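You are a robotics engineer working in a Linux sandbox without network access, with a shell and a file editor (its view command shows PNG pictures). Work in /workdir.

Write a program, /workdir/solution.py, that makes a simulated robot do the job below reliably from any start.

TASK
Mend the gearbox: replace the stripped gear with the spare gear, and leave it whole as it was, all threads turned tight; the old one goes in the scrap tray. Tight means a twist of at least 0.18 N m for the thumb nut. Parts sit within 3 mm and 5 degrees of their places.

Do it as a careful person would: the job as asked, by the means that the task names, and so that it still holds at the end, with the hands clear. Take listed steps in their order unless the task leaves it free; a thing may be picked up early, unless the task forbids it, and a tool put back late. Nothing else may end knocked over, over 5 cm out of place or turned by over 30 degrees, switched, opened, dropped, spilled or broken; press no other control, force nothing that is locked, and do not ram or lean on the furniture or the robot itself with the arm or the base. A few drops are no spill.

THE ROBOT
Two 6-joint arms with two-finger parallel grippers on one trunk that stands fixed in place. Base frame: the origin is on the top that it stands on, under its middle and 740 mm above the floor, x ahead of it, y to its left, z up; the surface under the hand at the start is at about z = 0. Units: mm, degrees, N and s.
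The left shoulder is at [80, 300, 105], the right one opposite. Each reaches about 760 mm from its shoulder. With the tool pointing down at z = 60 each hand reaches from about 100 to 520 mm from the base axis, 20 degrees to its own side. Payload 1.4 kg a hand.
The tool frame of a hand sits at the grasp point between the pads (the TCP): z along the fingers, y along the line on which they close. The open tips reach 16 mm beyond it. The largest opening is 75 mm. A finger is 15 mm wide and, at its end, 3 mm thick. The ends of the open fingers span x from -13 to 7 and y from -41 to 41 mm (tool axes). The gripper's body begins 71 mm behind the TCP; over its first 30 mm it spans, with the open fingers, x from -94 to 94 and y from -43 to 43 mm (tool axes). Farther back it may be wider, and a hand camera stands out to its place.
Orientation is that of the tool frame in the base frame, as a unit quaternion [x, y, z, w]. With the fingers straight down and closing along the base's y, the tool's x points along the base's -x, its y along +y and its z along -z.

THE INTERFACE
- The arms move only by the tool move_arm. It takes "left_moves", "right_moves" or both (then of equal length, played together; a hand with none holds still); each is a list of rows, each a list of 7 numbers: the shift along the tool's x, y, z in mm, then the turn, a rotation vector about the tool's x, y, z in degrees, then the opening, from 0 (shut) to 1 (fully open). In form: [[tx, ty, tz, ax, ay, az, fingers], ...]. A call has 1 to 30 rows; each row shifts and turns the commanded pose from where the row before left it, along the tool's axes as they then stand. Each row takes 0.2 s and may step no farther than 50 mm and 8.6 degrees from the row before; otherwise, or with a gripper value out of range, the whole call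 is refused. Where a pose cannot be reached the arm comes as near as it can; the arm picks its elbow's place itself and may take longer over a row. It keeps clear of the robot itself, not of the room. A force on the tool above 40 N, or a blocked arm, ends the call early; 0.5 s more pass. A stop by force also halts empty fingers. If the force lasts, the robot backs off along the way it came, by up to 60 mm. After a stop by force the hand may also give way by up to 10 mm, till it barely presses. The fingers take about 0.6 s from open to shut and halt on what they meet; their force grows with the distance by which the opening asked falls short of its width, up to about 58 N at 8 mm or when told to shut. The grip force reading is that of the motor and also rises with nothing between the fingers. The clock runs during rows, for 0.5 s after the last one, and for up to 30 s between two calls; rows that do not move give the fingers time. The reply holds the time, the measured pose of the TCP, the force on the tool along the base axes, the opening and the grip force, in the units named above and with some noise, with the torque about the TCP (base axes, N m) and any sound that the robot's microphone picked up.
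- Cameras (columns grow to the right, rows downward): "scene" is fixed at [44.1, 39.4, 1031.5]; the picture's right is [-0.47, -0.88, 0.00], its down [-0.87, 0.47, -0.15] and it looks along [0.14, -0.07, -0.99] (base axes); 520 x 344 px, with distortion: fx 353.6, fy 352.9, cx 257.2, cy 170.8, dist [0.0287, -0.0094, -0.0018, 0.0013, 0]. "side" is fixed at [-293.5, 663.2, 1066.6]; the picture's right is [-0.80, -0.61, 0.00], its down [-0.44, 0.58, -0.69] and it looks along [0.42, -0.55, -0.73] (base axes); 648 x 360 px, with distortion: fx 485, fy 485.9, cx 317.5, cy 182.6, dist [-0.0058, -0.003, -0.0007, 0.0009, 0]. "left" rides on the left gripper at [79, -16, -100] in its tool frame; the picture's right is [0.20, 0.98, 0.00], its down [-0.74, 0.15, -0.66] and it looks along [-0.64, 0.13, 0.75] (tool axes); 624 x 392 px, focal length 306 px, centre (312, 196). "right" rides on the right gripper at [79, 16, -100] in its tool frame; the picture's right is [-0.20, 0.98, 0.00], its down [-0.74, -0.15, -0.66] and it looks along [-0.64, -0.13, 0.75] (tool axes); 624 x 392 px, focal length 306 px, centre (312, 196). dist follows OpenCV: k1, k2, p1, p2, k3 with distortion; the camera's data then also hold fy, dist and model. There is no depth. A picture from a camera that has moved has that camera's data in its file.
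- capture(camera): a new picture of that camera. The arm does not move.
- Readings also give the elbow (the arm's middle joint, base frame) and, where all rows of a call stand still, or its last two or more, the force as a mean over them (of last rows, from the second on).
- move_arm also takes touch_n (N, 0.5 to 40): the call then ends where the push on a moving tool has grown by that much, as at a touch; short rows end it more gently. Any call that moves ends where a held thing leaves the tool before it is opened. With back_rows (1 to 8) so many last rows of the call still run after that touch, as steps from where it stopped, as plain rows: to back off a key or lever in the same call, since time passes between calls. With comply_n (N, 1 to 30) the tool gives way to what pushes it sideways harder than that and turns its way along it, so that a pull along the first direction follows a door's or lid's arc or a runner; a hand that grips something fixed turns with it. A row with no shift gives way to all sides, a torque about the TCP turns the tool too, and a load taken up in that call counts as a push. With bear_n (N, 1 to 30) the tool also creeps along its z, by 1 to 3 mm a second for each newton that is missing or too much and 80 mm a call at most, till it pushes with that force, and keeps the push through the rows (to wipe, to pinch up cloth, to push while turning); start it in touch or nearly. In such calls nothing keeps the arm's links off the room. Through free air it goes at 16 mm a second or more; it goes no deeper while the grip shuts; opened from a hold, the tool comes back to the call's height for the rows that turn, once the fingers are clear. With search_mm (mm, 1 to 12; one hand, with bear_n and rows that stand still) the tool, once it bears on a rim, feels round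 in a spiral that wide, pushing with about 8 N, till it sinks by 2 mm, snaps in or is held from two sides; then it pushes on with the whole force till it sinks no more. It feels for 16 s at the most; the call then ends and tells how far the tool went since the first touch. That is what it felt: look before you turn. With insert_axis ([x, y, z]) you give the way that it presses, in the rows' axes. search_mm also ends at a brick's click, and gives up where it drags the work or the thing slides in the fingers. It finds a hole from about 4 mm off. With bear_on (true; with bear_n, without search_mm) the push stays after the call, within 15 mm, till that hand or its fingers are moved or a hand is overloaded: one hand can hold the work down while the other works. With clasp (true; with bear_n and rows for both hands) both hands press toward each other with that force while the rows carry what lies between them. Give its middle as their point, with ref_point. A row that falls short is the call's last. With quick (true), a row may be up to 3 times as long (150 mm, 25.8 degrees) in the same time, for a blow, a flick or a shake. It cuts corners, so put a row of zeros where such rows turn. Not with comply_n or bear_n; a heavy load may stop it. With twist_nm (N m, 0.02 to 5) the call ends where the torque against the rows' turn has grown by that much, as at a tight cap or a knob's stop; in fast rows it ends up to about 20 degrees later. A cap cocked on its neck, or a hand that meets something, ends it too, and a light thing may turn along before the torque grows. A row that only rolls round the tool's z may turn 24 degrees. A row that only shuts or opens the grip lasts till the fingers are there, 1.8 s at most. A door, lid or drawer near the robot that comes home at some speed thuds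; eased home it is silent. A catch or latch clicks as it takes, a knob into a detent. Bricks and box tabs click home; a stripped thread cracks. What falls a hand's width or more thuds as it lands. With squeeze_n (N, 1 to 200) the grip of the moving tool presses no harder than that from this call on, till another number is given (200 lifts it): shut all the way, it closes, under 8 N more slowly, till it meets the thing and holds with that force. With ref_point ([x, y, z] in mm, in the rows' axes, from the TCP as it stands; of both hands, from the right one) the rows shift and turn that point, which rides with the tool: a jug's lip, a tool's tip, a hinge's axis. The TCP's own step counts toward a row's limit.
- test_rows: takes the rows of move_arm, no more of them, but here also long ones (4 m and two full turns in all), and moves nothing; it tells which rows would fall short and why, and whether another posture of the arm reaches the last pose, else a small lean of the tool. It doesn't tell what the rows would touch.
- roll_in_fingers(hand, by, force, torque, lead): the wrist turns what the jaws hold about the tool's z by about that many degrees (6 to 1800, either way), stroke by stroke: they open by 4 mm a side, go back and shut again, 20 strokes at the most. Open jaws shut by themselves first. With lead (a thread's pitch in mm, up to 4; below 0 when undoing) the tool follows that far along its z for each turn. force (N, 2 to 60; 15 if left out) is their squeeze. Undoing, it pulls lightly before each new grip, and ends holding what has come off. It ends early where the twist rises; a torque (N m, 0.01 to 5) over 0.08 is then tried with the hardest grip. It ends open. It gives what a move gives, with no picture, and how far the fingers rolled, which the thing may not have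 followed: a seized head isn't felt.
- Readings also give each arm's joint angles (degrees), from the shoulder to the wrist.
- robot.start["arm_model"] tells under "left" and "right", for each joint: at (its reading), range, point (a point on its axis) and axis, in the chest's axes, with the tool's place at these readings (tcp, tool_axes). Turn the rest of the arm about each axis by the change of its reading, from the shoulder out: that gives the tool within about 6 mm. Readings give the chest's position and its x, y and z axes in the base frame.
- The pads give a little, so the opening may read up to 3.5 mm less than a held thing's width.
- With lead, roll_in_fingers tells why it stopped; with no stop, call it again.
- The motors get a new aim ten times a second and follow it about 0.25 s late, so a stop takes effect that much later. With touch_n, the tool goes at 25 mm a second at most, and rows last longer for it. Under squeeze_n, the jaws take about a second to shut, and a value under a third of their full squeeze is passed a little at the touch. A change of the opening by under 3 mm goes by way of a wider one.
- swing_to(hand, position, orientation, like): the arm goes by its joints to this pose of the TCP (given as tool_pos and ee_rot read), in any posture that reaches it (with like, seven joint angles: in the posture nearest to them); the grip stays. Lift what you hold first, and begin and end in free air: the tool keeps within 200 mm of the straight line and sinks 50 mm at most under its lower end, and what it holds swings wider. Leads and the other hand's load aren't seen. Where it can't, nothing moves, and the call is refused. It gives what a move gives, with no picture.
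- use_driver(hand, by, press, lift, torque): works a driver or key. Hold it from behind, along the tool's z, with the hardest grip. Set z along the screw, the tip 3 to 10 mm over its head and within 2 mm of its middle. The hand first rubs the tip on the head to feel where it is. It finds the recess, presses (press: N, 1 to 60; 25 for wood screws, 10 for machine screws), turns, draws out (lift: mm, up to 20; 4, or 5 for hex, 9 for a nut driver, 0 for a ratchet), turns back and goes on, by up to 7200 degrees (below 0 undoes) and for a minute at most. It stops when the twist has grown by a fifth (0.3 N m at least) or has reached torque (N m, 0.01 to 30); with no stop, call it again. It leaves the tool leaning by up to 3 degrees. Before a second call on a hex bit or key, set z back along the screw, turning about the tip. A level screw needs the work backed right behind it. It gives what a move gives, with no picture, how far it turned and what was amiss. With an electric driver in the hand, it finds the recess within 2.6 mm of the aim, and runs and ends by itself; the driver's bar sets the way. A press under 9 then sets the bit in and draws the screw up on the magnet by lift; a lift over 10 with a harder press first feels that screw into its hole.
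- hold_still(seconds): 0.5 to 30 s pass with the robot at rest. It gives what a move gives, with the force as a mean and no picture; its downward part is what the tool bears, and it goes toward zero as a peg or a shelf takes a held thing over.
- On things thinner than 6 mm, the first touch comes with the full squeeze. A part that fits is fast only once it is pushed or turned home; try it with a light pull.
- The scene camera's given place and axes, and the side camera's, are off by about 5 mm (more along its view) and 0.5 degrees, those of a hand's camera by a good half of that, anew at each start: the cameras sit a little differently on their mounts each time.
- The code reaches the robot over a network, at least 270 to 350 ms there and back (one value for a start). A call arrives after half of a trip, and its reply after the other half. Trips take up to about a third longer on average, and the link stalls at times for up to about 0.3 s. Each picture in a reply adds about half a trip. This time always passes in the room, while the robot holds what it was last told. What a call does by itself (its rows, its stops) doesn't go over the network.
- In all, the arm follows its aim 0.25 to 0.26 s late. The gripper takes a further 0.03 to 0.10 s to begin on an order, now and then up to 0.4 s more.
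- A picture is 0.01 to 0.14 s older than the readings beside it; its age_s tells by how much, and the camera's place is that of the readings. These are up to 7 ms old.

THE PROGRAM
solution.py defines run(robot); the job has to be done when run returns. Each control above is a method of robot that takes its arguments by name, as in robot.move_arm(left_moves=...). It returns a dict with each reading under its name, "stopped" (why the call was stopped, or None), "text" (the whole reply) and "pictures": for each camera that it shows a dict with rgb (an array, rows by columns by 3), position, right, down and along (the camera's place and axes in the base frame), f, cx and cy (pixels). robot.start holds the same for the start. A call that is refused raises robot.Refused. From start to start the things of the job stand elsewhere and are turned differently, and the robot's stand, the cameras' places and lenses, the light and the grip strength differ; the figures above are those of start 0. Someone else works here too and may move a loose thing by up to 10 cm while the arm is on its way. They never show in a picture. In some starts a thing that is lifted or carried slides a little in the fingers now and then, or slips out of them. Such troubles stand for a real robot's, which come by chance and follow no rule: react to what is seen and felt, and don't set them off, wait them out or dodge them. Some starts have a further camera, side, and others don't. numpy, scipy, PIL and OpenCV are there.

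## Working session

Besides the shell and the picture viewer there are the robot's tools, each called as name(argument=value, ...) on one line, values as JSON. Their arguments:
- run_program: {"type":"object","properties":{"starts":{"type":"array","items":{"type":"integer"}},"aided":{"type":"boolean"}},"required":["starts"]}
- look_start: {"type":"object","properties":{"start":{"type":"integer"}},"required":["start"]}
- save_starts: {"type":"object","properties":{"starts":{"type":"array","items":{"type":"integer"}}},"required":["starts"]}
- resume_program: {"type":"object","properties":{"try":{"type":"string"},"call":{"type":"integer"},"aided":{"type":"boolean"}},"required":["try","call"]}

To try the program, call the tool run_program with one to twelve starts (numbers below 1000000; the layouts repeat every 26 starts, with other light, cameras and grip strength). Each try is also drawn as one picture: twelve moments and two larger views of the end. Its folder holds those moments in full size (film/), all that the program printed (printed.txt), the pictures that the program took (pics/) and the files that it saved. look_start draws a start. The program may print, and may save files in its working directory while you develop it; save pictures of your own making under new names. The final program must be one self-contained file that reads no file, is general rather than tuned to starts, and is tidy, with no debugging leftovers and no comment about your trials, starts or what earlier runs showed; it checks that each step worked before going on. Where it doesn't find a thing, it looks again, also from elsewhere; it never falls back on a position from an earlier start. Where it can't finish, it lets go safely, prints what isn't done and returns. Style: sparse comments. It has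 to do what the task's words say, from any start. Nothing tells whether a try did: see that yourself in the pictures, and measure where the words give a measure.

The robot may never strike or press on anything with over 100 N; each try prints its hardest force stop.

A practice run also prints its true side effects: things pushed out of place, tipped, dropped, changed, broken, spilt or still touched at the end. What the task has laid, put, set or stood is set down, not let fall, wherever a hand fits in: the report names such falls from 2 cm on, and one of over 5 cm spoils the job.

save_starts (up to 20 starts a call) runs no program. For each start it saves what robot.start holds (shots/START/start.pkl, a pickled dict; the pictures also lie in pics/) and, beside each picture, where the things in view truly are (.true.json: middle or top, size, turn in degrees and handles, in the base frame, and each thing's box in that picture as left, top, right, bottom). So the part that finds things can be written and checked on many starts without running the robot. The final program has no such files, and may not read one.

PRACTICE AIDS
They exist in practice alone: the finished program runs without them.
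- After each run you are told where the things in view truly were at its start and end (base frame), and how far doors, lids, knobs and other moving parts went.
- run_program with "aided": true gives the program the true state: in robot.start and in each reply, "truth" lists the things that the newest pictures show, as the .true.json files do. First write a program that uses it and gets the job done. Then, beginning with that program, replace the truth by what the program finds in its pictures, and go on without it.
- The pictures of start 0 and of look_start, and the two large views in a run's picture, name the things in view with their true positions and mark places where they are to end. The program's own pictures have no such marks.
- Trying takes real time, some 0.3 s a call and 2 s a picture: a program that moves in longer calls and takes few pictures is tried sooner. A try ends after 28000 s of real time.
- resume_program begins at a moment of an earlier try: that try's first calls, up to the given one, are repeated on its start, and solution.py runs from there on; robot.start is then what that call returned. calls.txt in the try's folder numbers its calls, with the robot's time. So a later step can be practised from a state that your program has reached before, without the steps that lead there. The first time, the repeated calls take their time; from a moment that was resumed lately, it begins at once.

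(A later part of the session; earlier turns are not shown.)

```bash
cd /workdir && cat src/d_job.py
```

```text
# ---------------------------------------------------------------- the job

SQUEEZE = 45
STROKE, PITCH = 110, 1

Patch = namedtuple('Patch', 'colour height length width')


class Thing:
    """The patch is its look from above, the seat its x and z on the gearbox, the grip a width and the TCP's height."""

    def __init__(self, name, model, patch, seat=(0, 0), grip=(0, 0)):
        self.name, self.model, self.patch = name, model, Patch(*patch)
        (self.x, self.z), (self.width, self.grip) = seat, grip
        self.solids, self.pose, self.fitted, self.upset, self.failed_grasps = model(), None, False, False, []
        self.points, self.middle = np.vstack([solid.corners for solid in self.solids]), self.solids[0].corners.mean(0)
        self.colours = [{BLUE: 'blue', BRASS: 'brass'}.get(solid.stuff, self.patch.colour) for solid in self.solids]

    def contains(self, points):
        return any(solid.contains(points) for solid in self.solids)

    def about_middle(self, x):
        return pose(self.middle) @ delta(np.array(x)) @ pose(-self.middle)


class Job:
    def __init__(self, robot):
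        self.robot = robot
        self.hands = [Hand(robot, side) for side in ('left', 'right')]
        self.cameras = [name for name in ('scene', 'side') if name in robot.start['pictures']]
        self.nuts = [Thing('thumb nut', nut_model, ('brass', 10, 28, 26), (x, NUT_SEAT), (25, 19.5)) for x in STUDS]
        self.plate = Thing('bearing plate', plate_model, ('blue_and_brass', 3, 168, 31),
                           (GEAR_SHAFT, PLATE_SEAT), (17.5, 20.5))
        self.old = Thing('stripped gear', gear_model, ('brown', 15, 49, 46), (GEAR_SHAFT, DECK), (17, 33.5))
        self.spare = Thing('spare gear', gear_model, ('white', 15, 49, 46), (GEAR_SHAFT, DECK), (17, 33.5))
        self.tray = Thing('scrap tray', tray_model, ('red', 20, 122, 102))
        self.things = [*self.nuts, self.plate, self.old, self.spare, self.tray]
        for part in (*self.nuts, self.plate, self.old):
            part.fitted = True
        self.hand = self.box = None
        self.bare = np.zeros(GRID.shape[:2], np.uint8)

    @property
    def idle(self):
        return self.hands[self.hand is self.hands[0]]

    def stand_back(self):
        self.hand.rest()
        self.idle.rest()

    # ------------------------------------------------------------ seeing

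    def home(self, part):
        return self.box @ pose([part.x, 0, part.z])

    def gearbox(self):
        return frame_model() + [s for part in self.things if part.fitted for s in part.model(part.x, part.z)]

    def loose(self, but=None):
        if self.hand and self.hand.held and not self.hand.held.fitted:
            self.hand.held.pose = self.hand.tool @ self.hand.hold
        return [thing for thing in self.things if not thing.fitted and thing.pose is not None and thing is not but]

    def scene(self, view, but=None):
        things = [(t.solids, t.pose) for t in self.loose(but) if not (t is self.tray and but is self.old)]
        return [(solids, inv(view.place) @ T) for solids, T in things + [(self.gearbox(), self.box)] * bool(but)]

    def overviews(self, pictures=None):
        """The fixed cameras' views; what they show of the bare table is kept."""
        views = []
        for name in self.cameras:
            view = View((pictures or self.robot.capture(camera=name)['pictures'])[name])
            view.table = view.table_tint()
            if name == 'scene':
                self.bare |= cv2.morphologyEx(view.plan('bare', 0), cv2.MORPH_OPEN, np.ones((3, 3), np.uint8))
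            views.append(view)
        return views

    def over_gearbox(self, points, margin):
        return (np.abs((points[..., :2] - self.box[:2, 3]) @ self.box[:2, :2]) < np.array([86, 32]) + margin).all(-1)

    def over_tray(self, points):
        return (np.abs((points[..., :2] - self.tray.pose[:2, 3]) @ self.tray.pose[:2, :2]) < [60, 50]).all(-1)

    def unknown(self, wary=False):
        """How high things may stand on the cells of the GRID that were not seen to be low: rising steeply, or tall."""
        low = cv2.morphologyEx(self.bare, cv2.MORPH_CLOSE, np.ones((5, 5), np.uint8)) | self.over_gearbox(GRID, 45)
        depth = depths(np.pad(1 - low[1:-1, 1:-1], 1, constant_values=1))
        by_base = np.any([np.abs(norm(GRID - hand.base, axis=2) - 95) < 35 for hand in self.hands], 0)
        return np.float32((depth > 0) * (250 if wary else np.where(by_base, 15, 10 + 2 * depth)))

    def relief(self, but=None, wary=False):
        """For each cell of the GRID, how high things stand there."""
        relief = self.unknown(wary)
        for solids, T in [(self.gearbox(), self.box), *((thing.solids, thing.pose) for thing in self.loose(but))]:
            for X in (apply(T, solid.corners) for solid in solids):
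                layer, hull = np.zeros_like(relief), cv2.convexHull(np.int32(cells(X)[::-1]).T)
                cv2.drawContours(layer, [hull], 0, X[:, 2].max(), 1 if solids is self.tray.solids else cv2.FILLED)
                relief = np.maximum(relief, layer)
        return relief

    def room(self, but=None, wary=True):
        """For each of the LEVELS and each cell, how far it is sideways to the nearest thing."""
        relief = self.relief(but, wary)
        return np.array([depths(relief <= max(z - 4, 0)) for z in LEVELS])

    def spot_gearbox(self, view, close=False):
        tries = [np.array([x, 0., 0, 0, 0, turn]) for x in (0, -25, 25) for turn in (0, -7, 7)][:9 if close else 1]
        sigma, reach = ([25, 25, 5, 2, 2, 8], 44) if close else ([15, 15, .1, .01, .01, 5], 8)
        for patch in view.patches('blue_and_brass', 55, 186, 80, .6 if close else .25):
            fits = [(view.fit(self.gearbox(), lambda x: inv(view.place) @ T @ delta(x), sigma, reach, tries=tries), T)
                    for T in (patch, patch @ spin(180))]
            match, T = max(fits, key=lambda fit: fit[0].count)
            if match.share > .45 and match.count > 100:
                T = T @ delta(match.x)
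                return pose([*T[:2, 3], 0]) @ spin(bearing(T[:2, 0]))
        return None

    def candidates(self, thing, *views):
        """Where patches in the views suggest that the thing lies, the likeliest places first."""
        found, known = [], [(t.solids, t.pose) for t in self.loose(thing) if t.patch == thing.patch]
        for view in views:
            scene = [(solids, inv(view.place) @ T) for solids, T in [(self.gearbox(), self.box), *known]]
            for T in view.patches(*thing.patch):
                pixel = view.pixels(inv(view.place), raised(T, thing.patch.height)[None, :3, 3])
                new = np.isinf(view.cast(scene, pixel)[0][0]) and all(norm(gap(T, E)[:2]) > 25 for E in found)
                if new and norm(T[:2, 3] - self.hand.base) < (720 if thing is self.tray else 560):
                    found.append(T)
        found.sort(key=lambda T: norm(T[:2, 3] - (self.box if thing.pose is None else thing.pose)[:2, 3]))
        if thing is self.plate:
            return [T @ spin(turn) @ pose([thing.x, 0, 0]) for T in found for turn in (0, 180)]
        return found

    def survey(self):
        views = self.overviews(self.robot.start['pictures'])
        for hand in self.hands:
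            hand.rest()
        views = self.overviews() + views
        self.box = next((T for T in map(self.spot_gearbox, views) if T is not None), None)
        for hand in self.hands:
            if self.box is None:
                hand.check_camera()
                for azimuth in (0, 25, 50):
                    if self.box is None:
                        hand.travel(hand.around(220, -azimuth * hand.outward))
                        self.box = self.spot_gearbox(hand.look(), close=True)
                hand.rest()
        if self.box is None:
            raise Trouble('the gearbox was not found')
        self.hand = min(self.hands, key=lambda hand: norm(hand.base - self.box[:2, 3]))
        self.calibrate()
        views = sorted(views + self.overviews(), key=lambda view: view.place[2, 2])
        for thing in (self.tray, self.spare):
            thing.pose = next(iter(self.candidates(thing, *views)), None)
            if thing.pose is None or thing is self.spare:
                self.find(thing)
            self.bare |= norm(GRID - thing.pose[:2, 3], axis=2) < .75 * thing.patch.length + 10

    def fit_gearbox(self, view, box, wide):
        T, mount = self.hand.tool, self.hand.mount

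        def place(x):
            return inv(T @ delta(x) @ mount) @ box
        if wide:
            tries = [np.array([0., 0, z, 0, 0, turn]) for z in (0, -8, 8) for turn in (0, -4, 4)]
            return view.fit(self.gearbox(), place, [10, 10, 10, 4, 4, 4], 44, self.scene(view), tries)
        return view.fit(self.gearbox(), place, [3, 3, 3, .6, .6, .6], 10, self.scene(view))

    def sight(self):
        """Take a picture and learn from the gearbox in it where the hand truly is."""
        hand = self.hand
        view = hand.look()
        if hand.sightings:
            match = self.fit_gearbox(view, self.box, False) or self.fit_gearbox(view, self.box, True)
        else:
            both = [(self.fit_gearbox(view, box, True), box) for box in (self.box, self.box @ spin(180))]
            match, self.box = max(both, key=lambda fit: fit[0].count)
        if match:
            hand.learn(hand.tool @ delta(match.x), match.information)
            view.place = hand.tool @ hand.mount
        return view, match

    def calibrate(self):
        hand, seen = self.hand, 0
        hand.check_camera()
        for x, heading in ((0, 0), (50, -80), (-50, 80), (0, 35), (0, -35), (30, 0)):
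            hand.travel(hand.upright(apply(self.box, [x, 0, TRAVEL_HEIGHT]), heading))
            seen += bool(self.sight()[1])
            if seen == 3:
                return
        raise Trouble('the gearbox was not recognised from close by')

    def match(self, thing, T, view, sigma, reach):
        fit = view.fit_gear if thing.model is gear_model else lambda *given: view.fit(thing.solids, *given)
        round_ = thing not in (self.plate, self.tray)
        sigma = [*sigma[:5], .01 if round_ else sigma[5]]
        match = fit(lambda x: inv(view.place) @ T @ delta(x), sigma, reach, self.scene(view, thing))
        if thing is self.tray:
            match.enough = .5
        return match

    def measure(self, thing, view, sigma, reach, places=None, least=0):
        """Correct the thing's pose by the view, starting from the best of these places."""
        fits = [(self.match(thing, T, view, sigma, reach), T) for T in ([thing.pose] if places is None else places)]
        fits = [fit for fit in fits if fit[0].count >= least]
        match, T = max(fits, key=lambda fit: bool(fit[0]) * fit[0].count, default=(Match(None), None))
        if match:
            thing.pose = T @ delta(match.x)
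        return match

    def recognise(self, thing, view, guess):
        """Whether the thing lies flat near the guess, or elsewhere in the view; its pose is then measured."""
        level = pose(apply(guess, thing.middle)) @ spin(bearing(guess[:2, 0])) @ pose(-thing.middle)
        before = thing.pose
        if not self.measure(thing, view, [8, 8, 4, .3, .3, 4], 20, [level, *self.candidates(thing, view)[:4]], 28):
            return False
        if self.inverted(thing, view):
            thing.pose = before if thing is self.plate else thing.pose @ thing.about_middle([0, 0, 0, 180, 0, 0])
            return thing is not self.plate
        thing.upset = False
        return True

    def inverted(self, thing, view):
        """Upside down, the plate is blue in its bushes' place, a nut shows its collar and a gear its pinion."""
        top = thing.points[:, 2].max()
        if thing is self.plate:
            return view.weigh([view.evidence('blue', [])] * 3, thing.solids[1:], inv(view.place) @ thing.pose) > 50
        if thing.model is nut_model:
            return np.abs(np.diff(view.rings(thing.pose, np.arange(5.5, 10), top), axis=0)).mean() > .037
        if thing.model is gear_model:
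            return norm(np.fft.rfft(view.rings(thing.pose, (10, 11), top).mean(0))[13:16]) > 2.5
        return False

    def layers(self, part, view):
        allowed = view.clear_of(self.unknown() > 15)
        evidence = {colour: view.evidence(colour, self.scene(view, part), allowed) for colour in set(part.colours)}
        return [evidence[colour] for colour in part.colours] + [2 * view.darkness()]

    def strays(self, part, *views):
        """Places on the gearbox or the table where the views show the part's colours and nothing known."""
        places, length, width = [], part.patch.length, part.patch.width
        for view in views:
            pixels = view.pixels(inv(view.place), np.dstack([GRID, np.full(GRID.shape[:2], 12)]))
            plan = np.uint8(sample(np.max(self.layers(part, view)[:-1], 0), pixels) > .5)
            count, labels = cv2.connectedComponents(cv2.morphologyEx(plan, cv2.MORPH_OPEN, disc(6)))
            for blob in (GRID[labels == label] for label in range(1, count)):
                point, area, extent = blob.mean(0), len(blob) * GRID_STEP ** 2, np.ptp(blob, axis=0).max()
                sized = 4 * width < area < 4 * length * width and extent < 2.5 * length
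                if sized and all(norm(point - T[:2, 3]) > 30 for T in places):
                    places.append(pose([*point, 0]))
        return sorted(places, key=lambda T: norm(T[:2, 3] - (self.box if part.pose is None else part.pose)[:2, 3]))

    def lookouts(self, point):
        """Three headings, far apart, at which the gearbox hides the least of what lies round this point."""
        hand, headings, hidden = self.hand, np.arange(-100, 101, 10), []
        ring = apply(inv(self.box), np.c_[point + 15 * circle(8), np.full(8, 10)])
        for heading in headings:
            T = hand.around(norm(point - hand.base) - 15, hand.azimuth(point), heading)
            eye = apply(inv(self.box) @ T, hand.mount[:3, 3])
            hidden.append((np.min([solid.hit(eye, ring - eye)[0] for solid in self.gearbox()], 0) < .95).sum())
        clear = headings[np.array(hidden) <= sorted(hidden)[9]]
        return [clear[int(share * len(clear))] for share in (.1, .5, .9)]

    def make_out(self, part, point):
        """Find a part that lies anyhow from its silhouettes in three views."""
        hand, views = self.hand, []
        for heading in self.lookouts(point):
            self.hover(point, heading)
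            views.append(hand.look())
        self.recognise(self.tray, views[1], self.tray.pose)
        layers = [self.layers(part, view) for view in views]
        X = np.mgrid[-72:73:4, -72:73:4, 6:110:6].reshape(3, -1).T + [*point, 0]
        votes = sum(sample(cv2.blur(np.max(own[:-1], 0), (part.patch.width,) * 2), view.pixels(inv(view.place), X))
                    for view, own in zip(views, layers))

        def score(T):
            return np.mean([view.weigh(own, part.solids, inv(view.place) @ T) for view, own in zip(views, layers)])
< truncated lines 280-676 >
...       hand.travel(raised(way[0], 115), opening=spread / 75)
        hand.follow([raised(way[0], 25)], step=15)
        self.sight()
        hand.settle(raised(way[0], 12), 2, 4)
        hand.move(*way, step=5, touch_n=24)
        hand.go_toward(nudged(hand.tool, np.r_[gap(way[1], way[0])[:3] / 2, 0, 0, 0]), raised(hand.tool, 40))
        part.pose, part.upset = nudged(part.pose, gap(way[1], way[-1])), True

    def rescue(self, part):
        """Take a part that has fallen over or into a tight place, and set it down in the open, nearer to upright."""
        hand, back, grasp = self.hand, pose([0, 0, -22]), self.any_grasp(part)
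        if grasp is None:
            return self.shove(part)
        tool, hold, width = grasp
        part.failed_grasps.append(part.pose @ tool)
        height = next((z for z in (110, 85, 60) if hand.attains(raised(part.pose @ tool @ back, z))), 35)
        hand.travel(raised(part.pose @ tool @ back, height), opening=(width + 15) / 75)
        hand.follow([raised(part.pose @ tool @ back, 10)], step=15)
        for _ in range(2):
            if hand.settle(part.pose @ tool @ back, 1.5, 4) > 8:
                raise Trouble(f'the hand does not get to the {part.name}')
            if not self.track(part, hand.look()):
                raise Trouble(f'the {part.name} is no longer where it was seen')
        if hand.settle(part.pose @ tool @ pose([0, 0, -11]), 1.5, 3) < 5:
            hand.settle(raised(part.pose @ tool, -1.5), 1.2, 3)
        self.close_on(part, width, wider=12)
        hand.hold = hand.hold @ tool @ hold
        hand.move(raised(hand.tool, 25), step=8)
        self.park()

    def set_right(self, part):
        """See that a loose part stands on the table where the fingers get at it. Returns the approach."""
        for _ in range(7):
            way = self.find(part) and part.pose[2, 3] < 20 and len(part.failed_grasps) % 3 < 2 and self.approach(part)
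            if way:
                return way
            self.rescue(part)
        raise Trouble(f'the {part.name} could not be set upright')

    def fetch(self, part):
        """Take up a loose part; if the grip is of no use for fitting it, set it down elsewhere and take it anew."""
        for _ in range(3):
            self.take_up(part, self.set_right(part))
            turn, tilt = self.misgrip()
            if part is self.old or abs(turn) < 35 and tilt < 8:
                return
            self.park()
        raise Trouble(f'there is no good grip on the {part.name}')

    def take_out(self, part):
        hand = self.hand
        T = self.grasp_pose(part, part.pose, self.crosswise)
        hand.travel(raised(T, 22), opening=(part.width + 13) / 75)
        self.sight()
        hand.settle(raised(T, 12), 1)
        hand.settle(T, .6)
        self.sight()
        hand.settle(T, .6)
        self.close_on(part)
        lift = STUD_TOP + 10 - part.pose[2, 3]
        hand.move(*[raised(T, height) for height in np.linspace(0, lift, int(lift / 4))[1:]], step=3)
        if self.height() < STUD_TOP + 1:
            hand.move(T, step=3)
            raise Trouble(f'the {part.name} sticks')
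        part.fitted = False
        self.check_hold(self.sight()[0])

    def pick(self, part):
        if not part.fitted:
            self.fetch(part)
        elif part in self.nuts:
            self.unscrew(part)
        else:
            self.take_out(part)

    # ------------------------------------------------------------ the thumb nuts

    def stroke(self, nut, first, last, press=0, **options):
        """Swing the hand round the nut from one heading to another; a nut that is held follows its thread."""
        hand = self.hand
        lead = PITCH / 360 if hand.held else 0
        way = [self.grasp_pose(nut, raised(nut.pose, lead * (heading - first) - press), heading)
               for heading in np.linspace(first, last, int(abs(last - first) / 17) + 2)[1:]]
        stopped = hand.move(*way, turn=20, quick=True, **options)
        reached = hand.heading(hand.tool) if stopped else last
        nut.pose = raised(nut.pose, max(lead * (reached - first), NUT_SEAT - nut.pose[2, 3]))
        return reached, stopped

    def grip_nut(self, nut, heading):
        hand = self.hand
        hand.travel(raised(self.grasp_pose(nut, nut.pose, heading), 20), opening=(nut.width + 16) / 75)
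        self.sight()
        hand.settle(raised(self.grasp_pose(nut, nut.pose, heading), 12), 2.5)
        self.close_round(nut, heading)

    def close_round(self, nut, heading):
        if self.hand.settle(self.grasp_pose(nut, nut.pose, heading), 1.2) > 3.5:
            raise Trouble('the fingers do not get round the thumb nut')
        self.close_on(nut)

    def regrip(self, nut, first, last):
        hand = self.hand
        hand.held = None
        hand.move(self.grasp_pose(nut, nut.pose, first))
        hand.grip(nut.width + 16)
        self.stroke(nut, first, last, press=-1)
        self.close_round(nut, last)

    def pull_off(self, nut, heading):
        for pull, rise in ((11, 4.5), (18, 9)):
            self.hand.move(self.grasp_pose(nut, raised(nut.pose, pull), heading), step=6)
            if self.height() < nut.pose[2, 3] + rise:
                return False
        nut.fitted = False
        return True

    def unscrew(self, nut):
        """At the end of its thread the nut stops turning and has to be pulled off."""
        self.grip_nut(nut, -STROKE)
        for _ in range(16):
            near_end = nut.pose[2, 3] > NUT_SEAT + 3
            heading, _ = self.stroke(nut, -STROKE, STROKE, **(dict(twist_nm=.2) if near_end else {}))
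            if near_end and self.pull_off(nut, heading):
                return
            self.regrip(nut, heading, -STROKE)
        raise Trouble('a thumb nut does not come off')

    def tighten(self, nut, start):
        """Turn on in small steps with the full grip. The twist that is read includes the wrist's friction."""
        hand, twists = self.hand, np.zeros(0)
        hand.grip(0, squeeze_n=200)
        for heading in np.arange(start - 3, max(start - 52, -STROKE - 5), -3):
            hand.move(self.grasp_pose(nut, nut.pose, heading))
            twists = np.r_[twists, hand.reading('wrist_torque')[2]]
            if twists[-1] > .7 or (twists > .3).sum() > 6 and (twists > .45).sum() > 1:
                return True
        return False

    def screw(self, nut, heading):
        hand = self.hand
        for _ in range(16):
            press = 2 if nut.pose[2, 3] > NUT_SEAT + 4 else 0
            heading, stopped = self.stroke(nut, heading, -STROKE, press, twist_nm=.25)
            if stopped and self.tighten(nut, heading):
                hand.move(self.grasp_pose(nut, nut.pose, hand.heading(hand.tool)))
                return
            self.regrip(nut, hand.heading(hand.tool), STROKE)
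            heading = STROKE
        raise Trouble('a thumb nut does not get tight')

    # ------------------------------------------------------------ fitting

    def over_place(self, height, heading, offset=(0, 0)):
        part = self.hand.held
        goal = self.box @ pose([part.x + offset[0], offset[1], height])
        return goal @ inv(self.hand.hold) if part is self.plate else self.grasp_pose(part, goal, heading)

    def thread_on(self, top, depth, heading):
        """Bring the held part down till its pins, whose tops are at this height, are that deep in its holes."""
        hand, part = self.hand, self.hand.held
        holes = [[x - part.x, 0, 0] for x in STUDS] if part is self.plate else [[0, 0, 0]]
        self.carry(self.over_place(top + 12, heading))
        for offset in [(0, 0), (0, 0), *(1.3 * circle(5))]:
            for clear in (12, 8):
                self.check_hold(self.sight()[0])
                hand.settle(self.over_place(top + clear, heading, offset), .8, 4, points=apply(hand.hold, holes))
            if not self.check_hold(self.sight()[0]):
                raise Trouble(f'the {part.name} was not recognised in the fingers')
            for _ in range(14):
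                height = self.height()
                if height < top - depth:
                    part.pose, part.fitted = raised(self.home(part), height - part.z), True
                    return
                off = hand.miss(self.over_place(height, heading, offset), apply(hand.hold, holes))
                step = .6 if height > top and height - top < 3 * off else 2.2
                hand.correct(self.over_place(height - min(step, 7 - hand.strain()), heading, offset), step=2)
            hand.move(self.over_place(top + 12, heading), step=4)
        raise Trouble(f'the {part.name} does not go onto its pins')

    def push(self, heading, depth=8):
        """Lower the held part toward its seat till it gets there or meets something."""
        seat = self.hand.held.z
        while True:
            before = self.height()
            self.hand.move(self.over_place(max(before - depth, seat - 5), heading), step=2.5)
            if self.height() < seat + 1 or self.height() > before - 1.5:
                return self.height() < seat + 1.5

    def mesh(self, heading):
        """Twist the gear to and fro under a light push till it has sunk into the teeth on both sides."""
        turn, first_mesh, on_teeth = 0, 0, DECK + 7.2
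        for following in (5, 10, 15, 8, 0, -5, -10, -15, -22, -12, 0, 12, 22, 10, 0):
            if self.push(heading + turn) or self.height() > DECK + 11 and self.push(heading + turn, depth=18):
                break
            on_teeth = max(on_teeth, min(self.height(), DECK + 11) - 2.5)
            if self.height() > on_teeth:
                first_mesh = following
            turn = following
            self.hand.move(self.over_place(self.height() - 6, heading + turn), turn=1.5)
        self.hand.move(self.over_place(DECK - 3, heading + first_mesh), turn=2)

    # ------------------------------------------------------------ the steps

    def remove(self, part):
        if part.fitted:
            self.pick(part)
            self.park()
        else:
            self.set_right(part)

    def above_tray(self, height):
        """The pose at which the held part is this high over the tray's middle."""
        hand, middle = self.hand, self.tray.pose[:3, 3]
        T = hand.stance(hand.upright(middle + [0, 0, hand.held.grip + height], 0))[0]
        T[:2, 3] += middle[:2] - apply(T @ hand.hold, [0, 0, 13])[:2]
        return T

    def in_tray(self):
        return (self.hand.look().plan('brown', 18) & self.over_tray(GRID)).sum() * GRID_STEP ** 2 > 500

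    def scrap(self, gear):
        self.find(self.tray)
        if gear.fitted or not self.in_tray():
            self.pick(gear)
            self.lay_in_tray()
        self.hand.draw_in()
        self.idle.rest()

    def lay_in_tray(self):
        hand = self.hand
        for _ in range(3):
            self.idle.make_way(self.tray.pose[:2, 3])
            self.carry(self.above_tray(45))
            if self.measure(self.tray, hand.look(), [6, 6, 4, .3, .3, 4], 20):
                break
            self.find(self.tray)
        else:
            raise Trouble('the scrap tray is no longer where it was seen')
        T = self.above_tray(24)
        hand.move(raised(T, 21), T)
        self.lower(T, 40)
        if self.height() > self.tray.pose[2, 3] + 22:
            hand.move(raised(T, 40))
            raise Trouble('the stripped gear does not go down into the tray')
        self.let_go()
        hand.move(raised(hand.tool, 60))
        if not self.in_tray():
            raise Trouble('the stripped gear is not in the tray')

    def install(self, part):
        heading = self.crosswise
        if part.fitted and self.seated(part):
            return
        self.pick(part)
        if part is self.plate:
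            self.thread_on(STUD_TOP, 3, heading)
            self.push(heading)
        else:
            self.thread_on(SHAFT_TOP, 4, heading)
            self.mesh(heading)
        if not self.leave_seated(part):
            raise Trouble(f'the {part.name} is not down on its seat')

    def fasten(self, nut):
        if nut.fitted:
            heading = STROKE
            self.grip_nut(nut, heading)
        else:
            heading = self.crosswise
            self.fetch(nut)
            self.thread_on(STUD_TOP, 1.5, heading)
        self.screw(nut, heading)
        if not self.leave_seated(nut):
            if nut.fitted:
                self.unscrew(nut)
            raise Trouble('a thumb nut got tight above its seat')

    def recover(self, part):
        """Get the hand empty and clear, and find out whether the part is on the gearbox."""
        hand = self.hand
        if hand.held and hand.held.fitted:
            self.let_go()
        if hand.held:
            self.park()
        else:
            hand.grip(part.width + 15)
            with suppress(OutOfReach):
                hand.go_toward(raised(hand.tool, 25))
            self.on_pin(part)

    def attempt(self, step, part, tries=12):
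        hemmed_in = False
        for count in range(tries):
            try:
                if count:
                    self.recover(part)
                if hemmed_in:
                    self.stand_back()
                    self.overviews()
                return step(part)
            except Trouble as trouble:
                hemmed_in = isinstance(trouble, OutOfReach)
                print(f'{trouble}; {"trying again" if count < tries - 1 else "giving up"}')
        raise Trouble(f'the {part.name} could not be handled')

    def mend(self):
        steps = [*((self.remove, nut, 'take off a thumb nut') for nut in self.nuts),
                 (self.remove, self.plate, 'lift off the bearing plate'),
                 (self.scrap, self.old, 'scrap the stripped gear'),
                 (self.install, self.spare, 'fit the spare gear'),
                 (self.install, self.plate, 'put the bearing plate back'),
                 *((self.fasten, nut, 'tighten a thumb nut') for nut in self.nuts[::-1])]
        try:
            self.survey()
            for part in self.things:
                if part.fitted:
                    part.pose = self.home(part)
            while steps:
                self.attempt(*steps[0][:2])
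                steps.pop(0)
        except Trouble as trouble:
            print(f'Stopped: {trouble}. Not done: {", ".join(step[2] for step in steps)}.')
        if self.hand:
            self.withdraw()

    def withdraw(self):
        hand = self.hand
        with suppress(Trouble):
            if hand.held:
                self.recover(hand.held)
        with suppress(Trouble):
            if hand.held:
                self.lower(hand.tool, 160)
        try:
            if hand.held:
                self.let_go()
            hand.rest()
        except Trouble as trouble:
            print(f'The hand could not be withdrawn: {trouble}.')


def run(robot):
    Job(robot).mend()
```

```bash
cd /workdir && python -m pyflakes solution.py 2>&1 | head; diff <(cat old/src_ctx7/[a-y]_*.py) solution.py | wc -l; cp -r src old/src_ctx8
```

```text
python3.13: No module named pyflakes
393
```

run_program(starts=[450,451,452,453,454,455,456,457,458,459,460,461])

```text
start 450: the program ran to its end; ended at 1051 s after 591 calls; force stops 0; side effects: none; picture: runs/046_start450/film.png
truly, at the start (base frame, mm): motor pinion middle [330.0, -43.0, 61.0], turned -90.0 degrees; output gear middle [330.0, -114.0, 66.0], turned -90.0 degrees; spare gear middle [277.0, -395.0, 14.0], turned -88.0 degrees; bearing plate middle [330.0, -87.0, 87.0], turned -90.0 degrees; thumb nut middle [330.0, -15.0, 92.0], turned -90.0 degrees; thumb nut middle [330.0, -159.0, 92.0], turned -90.0 degrees; stripped gear middle [330.0, -76.0, 66.0], turned -90.0 degrees; scrap top [276.0, 221.0, 4.0], turned -123.0 degrees; scrap tray middle [276.0, 221.0, 14.0], turned -123.0 degrees; gearbox leaflet middle [550.0, 42.0, 133.0], turned -92.0 degrees; box of circlips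 middle [700.0, -438.0, 37.0], turned -92.0 degrees; box of motor brushes middle [708.0, -573.0, 37.0], turned -87.0 degrees
truly, at the end (base frame, mm): output gear middle [330.0, -114.0, 66.0], turned -90.0 degrees; spare gear middle [330.0, -76.0, 66.0], turned -63.0 degrees; bearing plate middle [330.0, -87.0, 87.0], turned -90.0 degrees; thumb nut middle [330.0, -15.0, 91.0], turned 115.0 degrees; thumb nut middle [330.0, -159.0, 91.0], turned 116.0 degrees; stripped gear middle [281.0, 230.0, 18.0], turned -24.0 degrees; scrap top [277.0, 223.0, 4.0], turned -123.0 degrees; scrap tray middle [277.0, 223.0, 14.0], turned -123.0 degrees
the bearing plate slipped out of the fingers; trying again

start 451: the program ran to its end; ended at 892 s after 497 calls; force stops 0; side effects: none; picture: runs/046_start451/film.png
truly, at the start (base frame, mm): motor pinion middle [309.0, 125.0, 61.0], turned -135.0 degrees; output gear middle [259.0, 75.0, 66.0], turned -135.0 degrees; spare gear middle [400.0, 180.0, 14.0], turned -44.0 degrees; bearing plate middle [278.0, 94.0, 87.0], turned -135.0 degrees; thumb nut middle [329.0, 145.0, 92.0], turned -135.0 degrees; thumb nut middle [227.0, 43.0, 92.0], turned -135.0 degrees; stripped gear middle [285.0, 102.0, 66.0], turned -135.0 degrees; scrap top [469.0, 311.0, 4.0], turned -148.0 degrees; scrap tray middle [469.0, 311.0, 14.0], turned -148.0 degrees; box of circlips middle [292.0, -415.0, 37.0], turned -137.0 degrees; gearbox leaflet middle [516.0, -29.0, 133.0], turned -154.0 degrees
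truly, at the end (base frame, mm): motor pinion middle [309.0, 125.0, 61.0], turned -134.0 degrees; output gear middle [259.0, 75.0, 66.0], turned -135.0 degrees; spare gear middle [285.0, 102.0, 66.0], turned -53.0 degrees; bearing plate middle [278.0, 94.0, 87.0], turned -135.0 degrees; thumb nut middle [329.0, 145.0, 91.0], turned 83.0 degrees; thumb nut middle [227.0, 43.0, 91.0], turned 102.0 degrees; stripped gear middle [469.0, 310.0, 18.0], turned -91.0 degrees; scrap top [469.0, 311.0, 4.0], turned -148.0 degrees; box of motor brushes middle [202.0, -517.0, 37.0], turned -132.0 degrees; box of circlips middle [292.0, -415.0, 37.0], turned -137.0 degrees; scrap tray middle [469.0, 311.0, 14.0], turned -148.0 degrees

start 452: the program ran to its end; ended at 941 s after 542 calls; force stops 0; side effects: none; picture: runs/046_start452/film.png
truly, at the start (base frame, mm): output gear middle [259.0, 75.0, 66.0], turned -135.0 degrees; spare gear middle [259.0, -58.0, 14.0], turned 159.0 degrees; bearing plate middle [278.0, 94.0, 87.0], turned -135.0 degrees; thumb nut middle [329.0, 145.0, 92.0], turned -135.0 degrees; thumb nut middle [227.0, 43.0, 92.0], turned -135.0 degrees; stripped gear middle [285.0, 102.0, 66.0], turned -135.0 degrees; scrap top [428.0, 224.0, 4.0], turned 153.0 degrees; scrap tray middle [428.0, 224.0, 14.0], turned 153.0 degrees; box of circlips middle [292.0, -415.0, 37.0], turned -137.0 degrees; box of motor brushes middle [202.0, -517.0, 37.0], turned -132.0 degrees; gearbox leaflet middle [554.0, -50.0, 133.0], turned -126.0 degrees
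truly, at the end (base frame, mm): motor pinion middle [309.0, 125.0, 61.0], turned -147.0 degrees; output gear middle [259.0, 75.0, 66.0], turned -139.0 degrees; spare gear middle [285.0, 101.0, 66.0], turned 157.0 degrees; bearing plate middle [278.0, 94.0, 87.0], turned -135.0 degrees; thumb nut middle [329.0, 145.0, 91.0], turned 106.0 degrees; thumb nut middle [227.0, 43.0, 91.0], turned 102.0 degrees; stripped gear middle [428.0, 222.0, 18.0], turned -105.0 degrees; scrap top [428.0, 224.0, 4.0], turned 153.0 degrees; box of motor brushes middle [202.0, -517.0, 37.0], turned -132.0 degrees; box of circlips middle [292.0, -415.0, 37.0], turned -137.0 degrees; scrap tray middle [428.0, 224.0, 14.0], turned 153.0 degrees

start 453: the program ran to its end; ended at 910 s after 532 calls; force stops 0; side effects: none; picture: runs/046_start453/film.png
truly, at the start (base frame, mm): motor pinion middle [330.0, -193.0, 61.0], turned -90.0 degrees; output gear middle [330.0, -264.0, 66.0], turned -90.0 degrees; spare gear middle [272.0, -370.0, 14.0], turned -169.0 degrees; bearing plate middle [330.0, -237.0, 87.0], turned -90.0 degrees; thumb nut middle [330.0, -165.0, 92.0], turned -90.0 degrees; thumb nut middle [330.0, -309.0, 92.0], turned -90.0 degrees; stripped gear middle [330.0, -226.0, 66.0], turned -90.0 degrees; scrap top [179.0, -71.0, 4.0], turned -59.0 degrees; gearbox leaflet middle [546.0, -207.0, 133.0], turned -95.0 degrees; scrap tray middle [179.0, -71.0, 14.0], turned -59.0 degrees; tool block middle [440.0, 640.0, 35.0], turned -90.0 degrees; box of circlips middle [700.0, -588.0, 37.0], turned -92.0 degrees
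truly, at the end (base frame, mm): output gear middle [330.0, -264.0, 66.0], turned -90.0 degrees; spare gear middle [330.0, -226.0, 66.0], turned -86.0 degrees; bearing plate middle [330.0, -237.0, 87.0], turned -90.0 degrees; thumb nut middle [330.0, -165.0, 91.0], turned 131.0 degrees; thumb nut middle [330.0, -309.0, 91.0], turned 132.0 degrees; stripped gear middle [176.0, -70.0, 18.0], turned -27.0 degrees; scrap top [179.0, -71.0, 4.0], turned -59.0 degrees; scrap tray middle [179.0, -71.0, 14.0], turned -59.0 degrees; tool block middle [440.0, 640.0, 35.0], turned -90.0 degrees

start 454: the program ran to its end; ended at 852 s after 523 calls; force stops 0; side effects: none; picture: runs/046_start454/film.png
truly, at the start (base frame, mm): motor pinion middle [330.0, -43.0, 61.0], turned -90.0 degrees; output gear middle [330.0, -114.0, 66.0], turned -90.0 degrees; spare gear middle [218.0, -222.0, 14.0], turned 74.0 degrees; bearing plate middle [330.0, -87.0, 87.0], turned -90.0 degrees; thumb nut middle [330.0, -15.0, 92.0], turned -90.0 degrees; thumb nut middle [330.0, -159.0, 92.0], turned -90.0 degrees; stripped gear middle [330.0, -76.0, 66.0], turned -90.0 degrees; scrap top [361.0, 195.0, 4.0], turned -75.0 degrees; scrap tray middle [361.0, 195.0, 14.0], turned -75.0 degrees; gearbox leaflet middle [533.0, -133.0, 133.0], turned -82.0 degrees; box of circlips middle [700.0, -438.0, 37.0], turned -92.0 degrees; box of motor brushes middle [708.0, -573.0, 37.0], turned -87.0 degrees
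truly, at the end (base frame, mm): output gear middle [330.0, -114.0, 66.0], turned -90.0 degrees; spare gear middle [218.0, -222.0, 14.0], turned 74.0 degrees; bearing plate middle [330.0, -87.0, 87.0], turned -90.0 degrees; thumb nut middle [225.0, -22.0, 7.0], turned -157.0 degrees; thumb nut middle [-27.0, -219.0, 7.0], turned -171.0 degrees; stripped gear middle [330.0, -76.0, 66.0], turned -90.0 degrees; scrap top [361.0, 195.0, 4.0], turned -75.0 degrees; scrap tray middle [361.0, 195.0, 14.0], turned -75.0 degrees
the thumb nut slipped out of the fingers; trying again
the thumb nut lies where the fingers do not get at it; trying again
the thumb nut lies where the fingers do not get at it; trying again
the thumb nut lies where the fingers do not get at it; trying again
the thumb nut lies where the fingers do not get at it; trying again
the thumb nut lies where the fingers do not get at it; trying again
the thumb nut lies where the fingers do not get at it; trying again
the thumb nut lies where the fingers do not get at it; trying again
the thumb nut lies where the fingers do not get at it; trying again
the thumb nut lies where the fingers do not get at it; trying again
the thumb nut lies where the fingers do not get at it; trying again
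the thumb nut lies where the fingers do not get at it; giving up
Stopped: the thumb nut could not be handled. Not done: take off a thumb nut, lift off the bearing plate, scrap the stripped gear, fit the spare gear, put the bearing plate back, tighten a thumb nut, tighten a thumb nut.

start 455: the program ran to its end; ended at 894 s after 489 calls; force stops 0; side effects: none; picture: runs/046_start455/film.png
truly, at the start (base frame, mm): motor pinion middle [299.0, -115.0, 61.0], turned -45.0 degrees; output gear middle [349.0, -166.0, 66.0], turned -45.0 degrees; spare gear middle [159.0, -163.0, 14.0], turned -133.0 degrees; bearing plate middle [330.0, -146.0, 87.0], turned -45.0 degrees; thumb nut middle [279.0, -95.0, 92.0], turned -45.0 degrees; thumb nut middle [381.0, -197.0, 92.0], turned -45.0 degrees; stripped gear middle [323.0, -139.0, 66.0], turned -45.0 degrees; scrap top [170.0, -1.0, 4.0], turned -53.0 degrees; gearbox leaflet middle [482.0, 96.0, 133.0], turned -40.0 degrees; scrap tray middle [170.0, -1.0, 14.0], turned -53.0 degrees
truly, at the end (base frame, mm): motor pinion middle [299.0, -115.0, 61.0], turned -54.0 degrees; output gear middle [350.0, -165.0, 66.0], turned -46.0 degrees; spare gear middle [323.0, -139.0, 66.0], turned 162.0 degrees; bearing plate middle [330.0, -146.0, 87.0], turned -45.0 degrees; thumb nut middle [279.0, -95.0, 91.0], turned -151.0 degrees; thumb nut middle [381.0, -197.0, 91.0], turned -144.0 degrees; stripped gear middle [169.0, 0.0, 18.0], turned -21.0 degrees; scrap top [170.0, -1.0, 4.0], turned -53.0 degrees; cross screwdriver middle [-183.0, 522.0, 101.0], turned -45.0 degrees; tool block middle [-212.0, 552.0, 35.0], turned -45.0 degrees; scrap tray middle [170.0, -1.0, 14.0], turned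 -53.0 degrees

start 456: the program ran to its end; ended at 890 s after 518 calls; force stops 0; side effects: none; picture: runs/046_start456/film.png
truly, at the start (base frame, mm): motor pinion middle [380.0, 196.0, 61.0], turned -135.0 degrees; output gear middle [329.0, 146.0, 66.0], turned -135.0 degrees; spare gear middle [184.0, -40.0, 14.0], turned 8.0 degrees; bearing plate middle [349.0, 165.0, 87.0], turned -135.0 degrees; thumb nut middle [400.0, 216.0, 92.0], turned -135.0 degrees; thumb nut middle [298.0, 114.0, 92.0], turned -135.0 degrees; stripped gear middle [356.0, 172.0, 66.0], turned -135.0 degrees; scrap top [549.0, 260.0, 4.0], turned -173.0 degrees; box of circlips middle [362.0, -345.0, 37.0], turned -137.0 degrees; box of motor brushes middle [273.0, -446.0, 37.0], turned -132.0 degrees; scrap tray middle [549.0, 260.0, 14.0], turned -173.0 degrees; gearbox leaflet middle [567.0, -43.0, 133.0], turned -134.0 degrees
truly, at the end (base frame, mm): motor pinion middle [380.0, 196.0, 61.0], turned -135.0 degrees; output gear middle [329.0, 146.0, 66.0], turned -135.0 degrees; spare gear middle [356.0, 172.0, 66.0], turned 44.0 degrees; bearing plate middle [349.0, 165.0, 87.0], turned -135.0 degrees; thumb nut middle [400.0, 216.0, 91.0], turned 85.0 degrees; thumb nut middle [298.0, 114.0, 91.0], turned 96.0 degrees; stripped gear middle [551.0, 260.0, 18.0], turned -96.0 degrees; scrap top [549.0, 260.0, 4.0], turned -173.0 degrees; box of motor brushes middle [273.0, -446.0, 37.0], turned -132.0 degrees; box of circlips middle [362.0, -345.0, 37.0], turned -137.0 degrees

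start 457: the program ran to its end; ended at 987 s after 566 calls; force stops 0; side effects: none; picture: runs/046_start457/film.png
truly, at the start (base frame, mm): motor pinion middle [380.0, 196.0, 61.0], turned -135.0 degrees; output gear middle [329.0, 146.0, 66.0], turned -135.0 degrees; spare gear middle [133.0, 124.0, 14.0], turned -135.0 degrees; bearing plate middle [349.0, 165.0, 87.0], turned -135.0 degrees; thumb nut middle [400.0, 216.0, 92.0], turned -135.0 degrees; thumb nut middle [298.0, 114.0, 92.0], turned -135.0 degrees; stripped gear middle [356.0, 172.0, 66.0], turned -135.0 degrees; scrap top [495.0, 341.0, 4.0], turned -15.0 degrees; box of circlips middle [362.0, -345.0, 37.0], turned -137.0 degrees; scrap tray middle [495.0, 341.0, 14.0], turned -15.0 degrees; box of motor brushes middle [273.0, -446.0, 37.0], turned -132.0 degrees; gearbox leaflet middle [540.0, -10.0, 133.0], turned -131.0 degrees
truly, at the end (base frame, mm): motor pinion middle [380.0, 196.0, 61.0], turned -139.0 degrees; output gear middle [329.0, 146.0, 66.0], turned -135.0 degrees; spare gear middle [356.0, 172.0, 66.0], turned -63.0 degrees; bearing plate middle [349.0, 165.0, 87.0], turned -135.0 degrees; thumb nut middle [400.0, 216.0, 91.0], turned 91.0 degrees; thumb nut middle [298.0, 114.0, 91.0], turned -111.0 degrees; stripped gear middle [494.0, 343.0, 18.0], turned -87.0 degrees; scrap top [495.0, 341.0, 4.0], turned -15.0 degrees; box of motor brushes middle [273.0, -446.0, 37.0], turned -132.0 degrees; box of circlips middle [362.0, -345.0, 37.0], turned -137.0 degrees; scrap tray middle [495.0, 341.0, 14.0], turned -15.0 degrees
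the thumb nut slipped out of the fingers; trying again

start 458: the program ran to its end; ended at 981 s after 546 calls; force stops 0; side effects: none; picture: runs/046_start458/film.png
truly, at the start (base frame, mm): output gear middle [259.0, 75.0, 66.0], turned -135.0 degrees; spare gear middle [199.0, 149.0, 14.0], turned 127.0 degrees; bearing plate middle [278.0, 94.0, 87.0], turned -135.0 degrees; thumb nut middle [329.0, 145.0, 92.0], turned -135.0 degrees; thumb nut middle [227.0, 43.0, 92.0], turned -135.0 degrees; stripped gear middle [285.0, 102.0, 66.0], turned -135.0 degrees; scrap top [332.0, 321.0, 4.0], turned -106.0 degrees; scrap tray middle [332.0, 321.0, 14.0], turned -106.0 degrees; box of circlips middle [292.0, -415.0, 37.0], turned -137.0 degrees; box of motor brushes middle [202.0, -517.0, 37.0], turned -132.0 degrees; gearbox leaflet middle [519.0, 13.0, 133.0], turned -125.0 degrees
truly, at the end (base frame, mm): motor pinion middle [309.0, 125.0, 61.0], turned -140.0 degrees; output gear middle [259.0, 75.0, 66.0], turned -130.0 degrees; spare gear middle [285.0, 102.0, 66.0], turned -145.0 degrees; bearing plate middle [278.0, 94.0, 87.0], turned -135.0 degrees; thumb nut middle [329.0, 145.0, 91.0], turned 91.0 degrees; thumb nut middle [227.0, 43.0, 91.0], turned 116.0 degrees; stripped gear middle [335.0, 325.0, 18.0], turned -88.0 degrees; scrap top [332.0, 321.0, 4.0], turned -106.0 degrees; box of motor brushes middle [202.0, -517.0, 37.0], turned -132.0 degrees; box of circlips middle [292.0, -415.0, 37.0], turned -137.0 degrees; scrap tray middle [332.0, 321.0, 14.0], turned -106.0 degrees
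the thumb nut is no longer where it was seen; trying again

start 459: the program ran to its end; ended at 1086 s after 615 calls; force stops 0; side effects: none; picture: runs/046_start459/film.png
truly, at the start (base frame, mm): output gear middle [349.0, -236.0, 66.0], turned -45.0 degrees; spare gear middle [252.0, -463.0, 14.0], turned 101.0 degrees; bearing plate middle [330.0, -217.0, 87.0], turned -45.0 degrees; thumb nut middle [279.0, -166.0, 92.0], turned -45.0 degrees; thumb nut middle [381.0, -268.0, 92.0], turned -45.0 degrees; stripped gear middle [323.0, -210.0, 66.0], turned -45.0 degrees; scrap top [165.0, -100.0, 4.0], turned -128.0 degrees; gearbox leaflet middle [437.0, 28.0, 133.0], turned -54.0 degrees; scrap tray middle [165.0, -100.0, 14.0], turned -128.0 degrees
truly, at the end (base frame, mm): output gear middle [349.0, -236.0, 66.0], turned -44.0 degrees; spare gear middle [323.0, -209.0, 66.0], turned 157.0 degrees; bearing plate middle [330.0, -217.0, 87.0], turned -45.0 degrees; thumb nut middle [279.0, -166.0, 91.0], turned 121.0 degrees; thumb nut middle [381.0, -268.0, 91.0], turned -133.0 degrees; stripped gear middle [165.0, -101.0, 18.0], turned -29.0 degrees; scrap top [165.0, -100.0, 4.0], turned -128.0 degrees; scrap tray middle [165.0, -100.0, 14.0], turned -128.0 degrees
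the thumb nut slipped out of the fingers; trying again

start 460: the program ran to its end; ended at 906 s after 524 calls; force stops 0; side effects: none; picture: runs/046_start460/film.png
truly, at the start (base frame, mm): motor pinion middle [380.0, 196.0, 61.0], turned -135.0 degrees; output gear middle [329.0, 146.0, 66.0], turned -135.0 degrees; spare gear middle [245.0, 4.0, 14.0], turned 32.0 degrees; bearing plate middle [349.0, 165.0, 87.0], turned -135.0 degrees; thumb nut middle [400.0, 216.0, 92.0], turned -135.0 degrees; thumb nut middle [298.0, 114.0, 92.0], turned -135.0 degrees; stripped gear middle [356.0, 172.0, 66.0], turned -135.0 degrees; scrap top [449.0, 378.0, 4.0], turned -98.0 degrees; scrap tray middle [449.0, 378.0, 14.0], turned -98.0 degrees; box of circlips middle [362.0, -345.0, 37.0], turned -137.0 degrees; gearbox leaflet middle [513.0, -3.0, 133.0], turned -137.0 degrees; box of motor brushes middle [273.0, -446.0, 37.0], turned -132.0 degrees
truly, at the end (base frame, mm): motor pinion middle [380.0, 196.0, 61.0], turned -124.0 degrees; output gear middle [330.0, 145.0, 66.0], turned -130.0 degrees; spare gear middle [356.0, 172.0, 66.0], turned 114.0 degrees; bearing plate middle [348.0, 165.0, 87.0], turned -135.0 degrees; thumb nut middle [400.0, 216.0, 91.0], turned 110.0 degrees; thumb nut middle [298.0, 114.0, 91.0], turned 91.0 degrees; stripped gear middle [452.0, 381.0, 18.0], turned -83.0 degrees; scrap top [449.0, 378.0, 4.0], turned -98.0 degrees; box of motor brushes middle [273.0, -446.0, 37.0], turned -132.0 degrees; box of circlips middle [362.0, -345.0, 37.0], turned -137.0 degrees; scrap tray middle [449.0, 378.0, 14.0], turned -98.0 degrees

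start 461: the program ran to its end; ended at 897 s after 499 calls; force stops 0; side effects: none; picture: runs/046_start461/film.png
truly, at the start (base frame, mm): output gear middle [330.0, -264.0, 66.0], turned -90.0 degrees; spare gear middle [414.0, -256.0, 14.0], turned -7.0 degrees; bearing plate middle [330.0, -237.0, 87.0], turned -90.0 degrees; thumb nut middle [330.0, -165.0, 92.0], turned -90.0 degrees; thumb nut middle [330.0, -309.0, 92.0], turned -90.0 degrees; stripped gear middle [330.0, -226.0, 66.0], turned -90.0 degrees; scrap top [177.0, -84.0, 4.0], turned -94.0 degrees; gearbox leaflet middle [562.0, -233.0, 133.0], turned -90.0 degrees; cross screwdriver middle [440.0, 599.0, 101.0], turned -90.0 degrees; scrap tray middle [177.0, -84.0, 14.0], turned -94.0 degrees; tool block middle [440.0, 640.0, 35.0], turned -90.0 degrees; electric cross screwdriver middle [439.0, 682.0, 159.0], turned -90.0 degrees; box of circlips middle [700.0, -588.0, 37.0], turned -92.0 degrees
truly, at the end (base frame, mm): output gear middle [330.0, -264.0, 66.0], turned -90.0 degrees; spare gear middle [330.0, -226.0, 66.0], turned -91.0 degrees; bearing plate middle [330.0, -237.0, 87.0], turned -90.0 degrees; thumb nut middle [330.0, -165.0, 91.0], turned 126.0 degrees; thumb nut middle [330.0, -309.0, 91.0], turned 137.0 degrees; stripped gear middle [175.0, -82.0, 18.0], turned -30.0 degrees; scrap top [177.0, -84.0, 4.0], turned -94.0 degrees; cross screwdriver middle [440.0, 599.0, 101.0], turned -90.0 degrees; scrap tray middle [177.0, -84.0, 14.0], turned -94.0 degrees; tool block middle [440.0, 640.0, 35.0], turned -90.0 degrees; electric cross screwdriver middle [439.0, 682.0, 159.0], turned -90.0 degrees
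```

```bash
cd /workdir && cp solution.py old/final_v2.py && ls runs/046_start454 runs/046_start454/pics | head -40; ls runs/046_start454/pics | wc -l; sed -n 1,400p runs/046_start454/calls.txt | cut -c1-110 | sed -n '1,10p'
```

```text
runs/046_start454:
calls.txt
film
film.png
pics
printed.txt
solution.py

runs/046_start454/pics:
000_left.json
000_left.png
000_right.json
000_right.png
000_scene.json
000_scene.png
000_side.json
000_side.png
007_scene.json
007_scene.png
008_side.json
008_side.png
011_right.json
011_right.png
013_right.json
013_right.png
016_right.json
016_right.png
019_right.json
019_right.png
020_scene.json
020_scene.png
021_side.json
021_side.png
024_right.json
024_right.png
027_right.json
027_right.png
108_right.json
108_right.png
120_right.json
146
1 3.7 s move_arm
2 7.8 s move_arm
3 11.3 s move_arm
4 15.5 s move_arm
5 15.9 s capture
6 16.5 s capture
7 21.6 s move_arm
8 21.9 s capture
9 26.0 s move_arm
10 26.5 s capture
```

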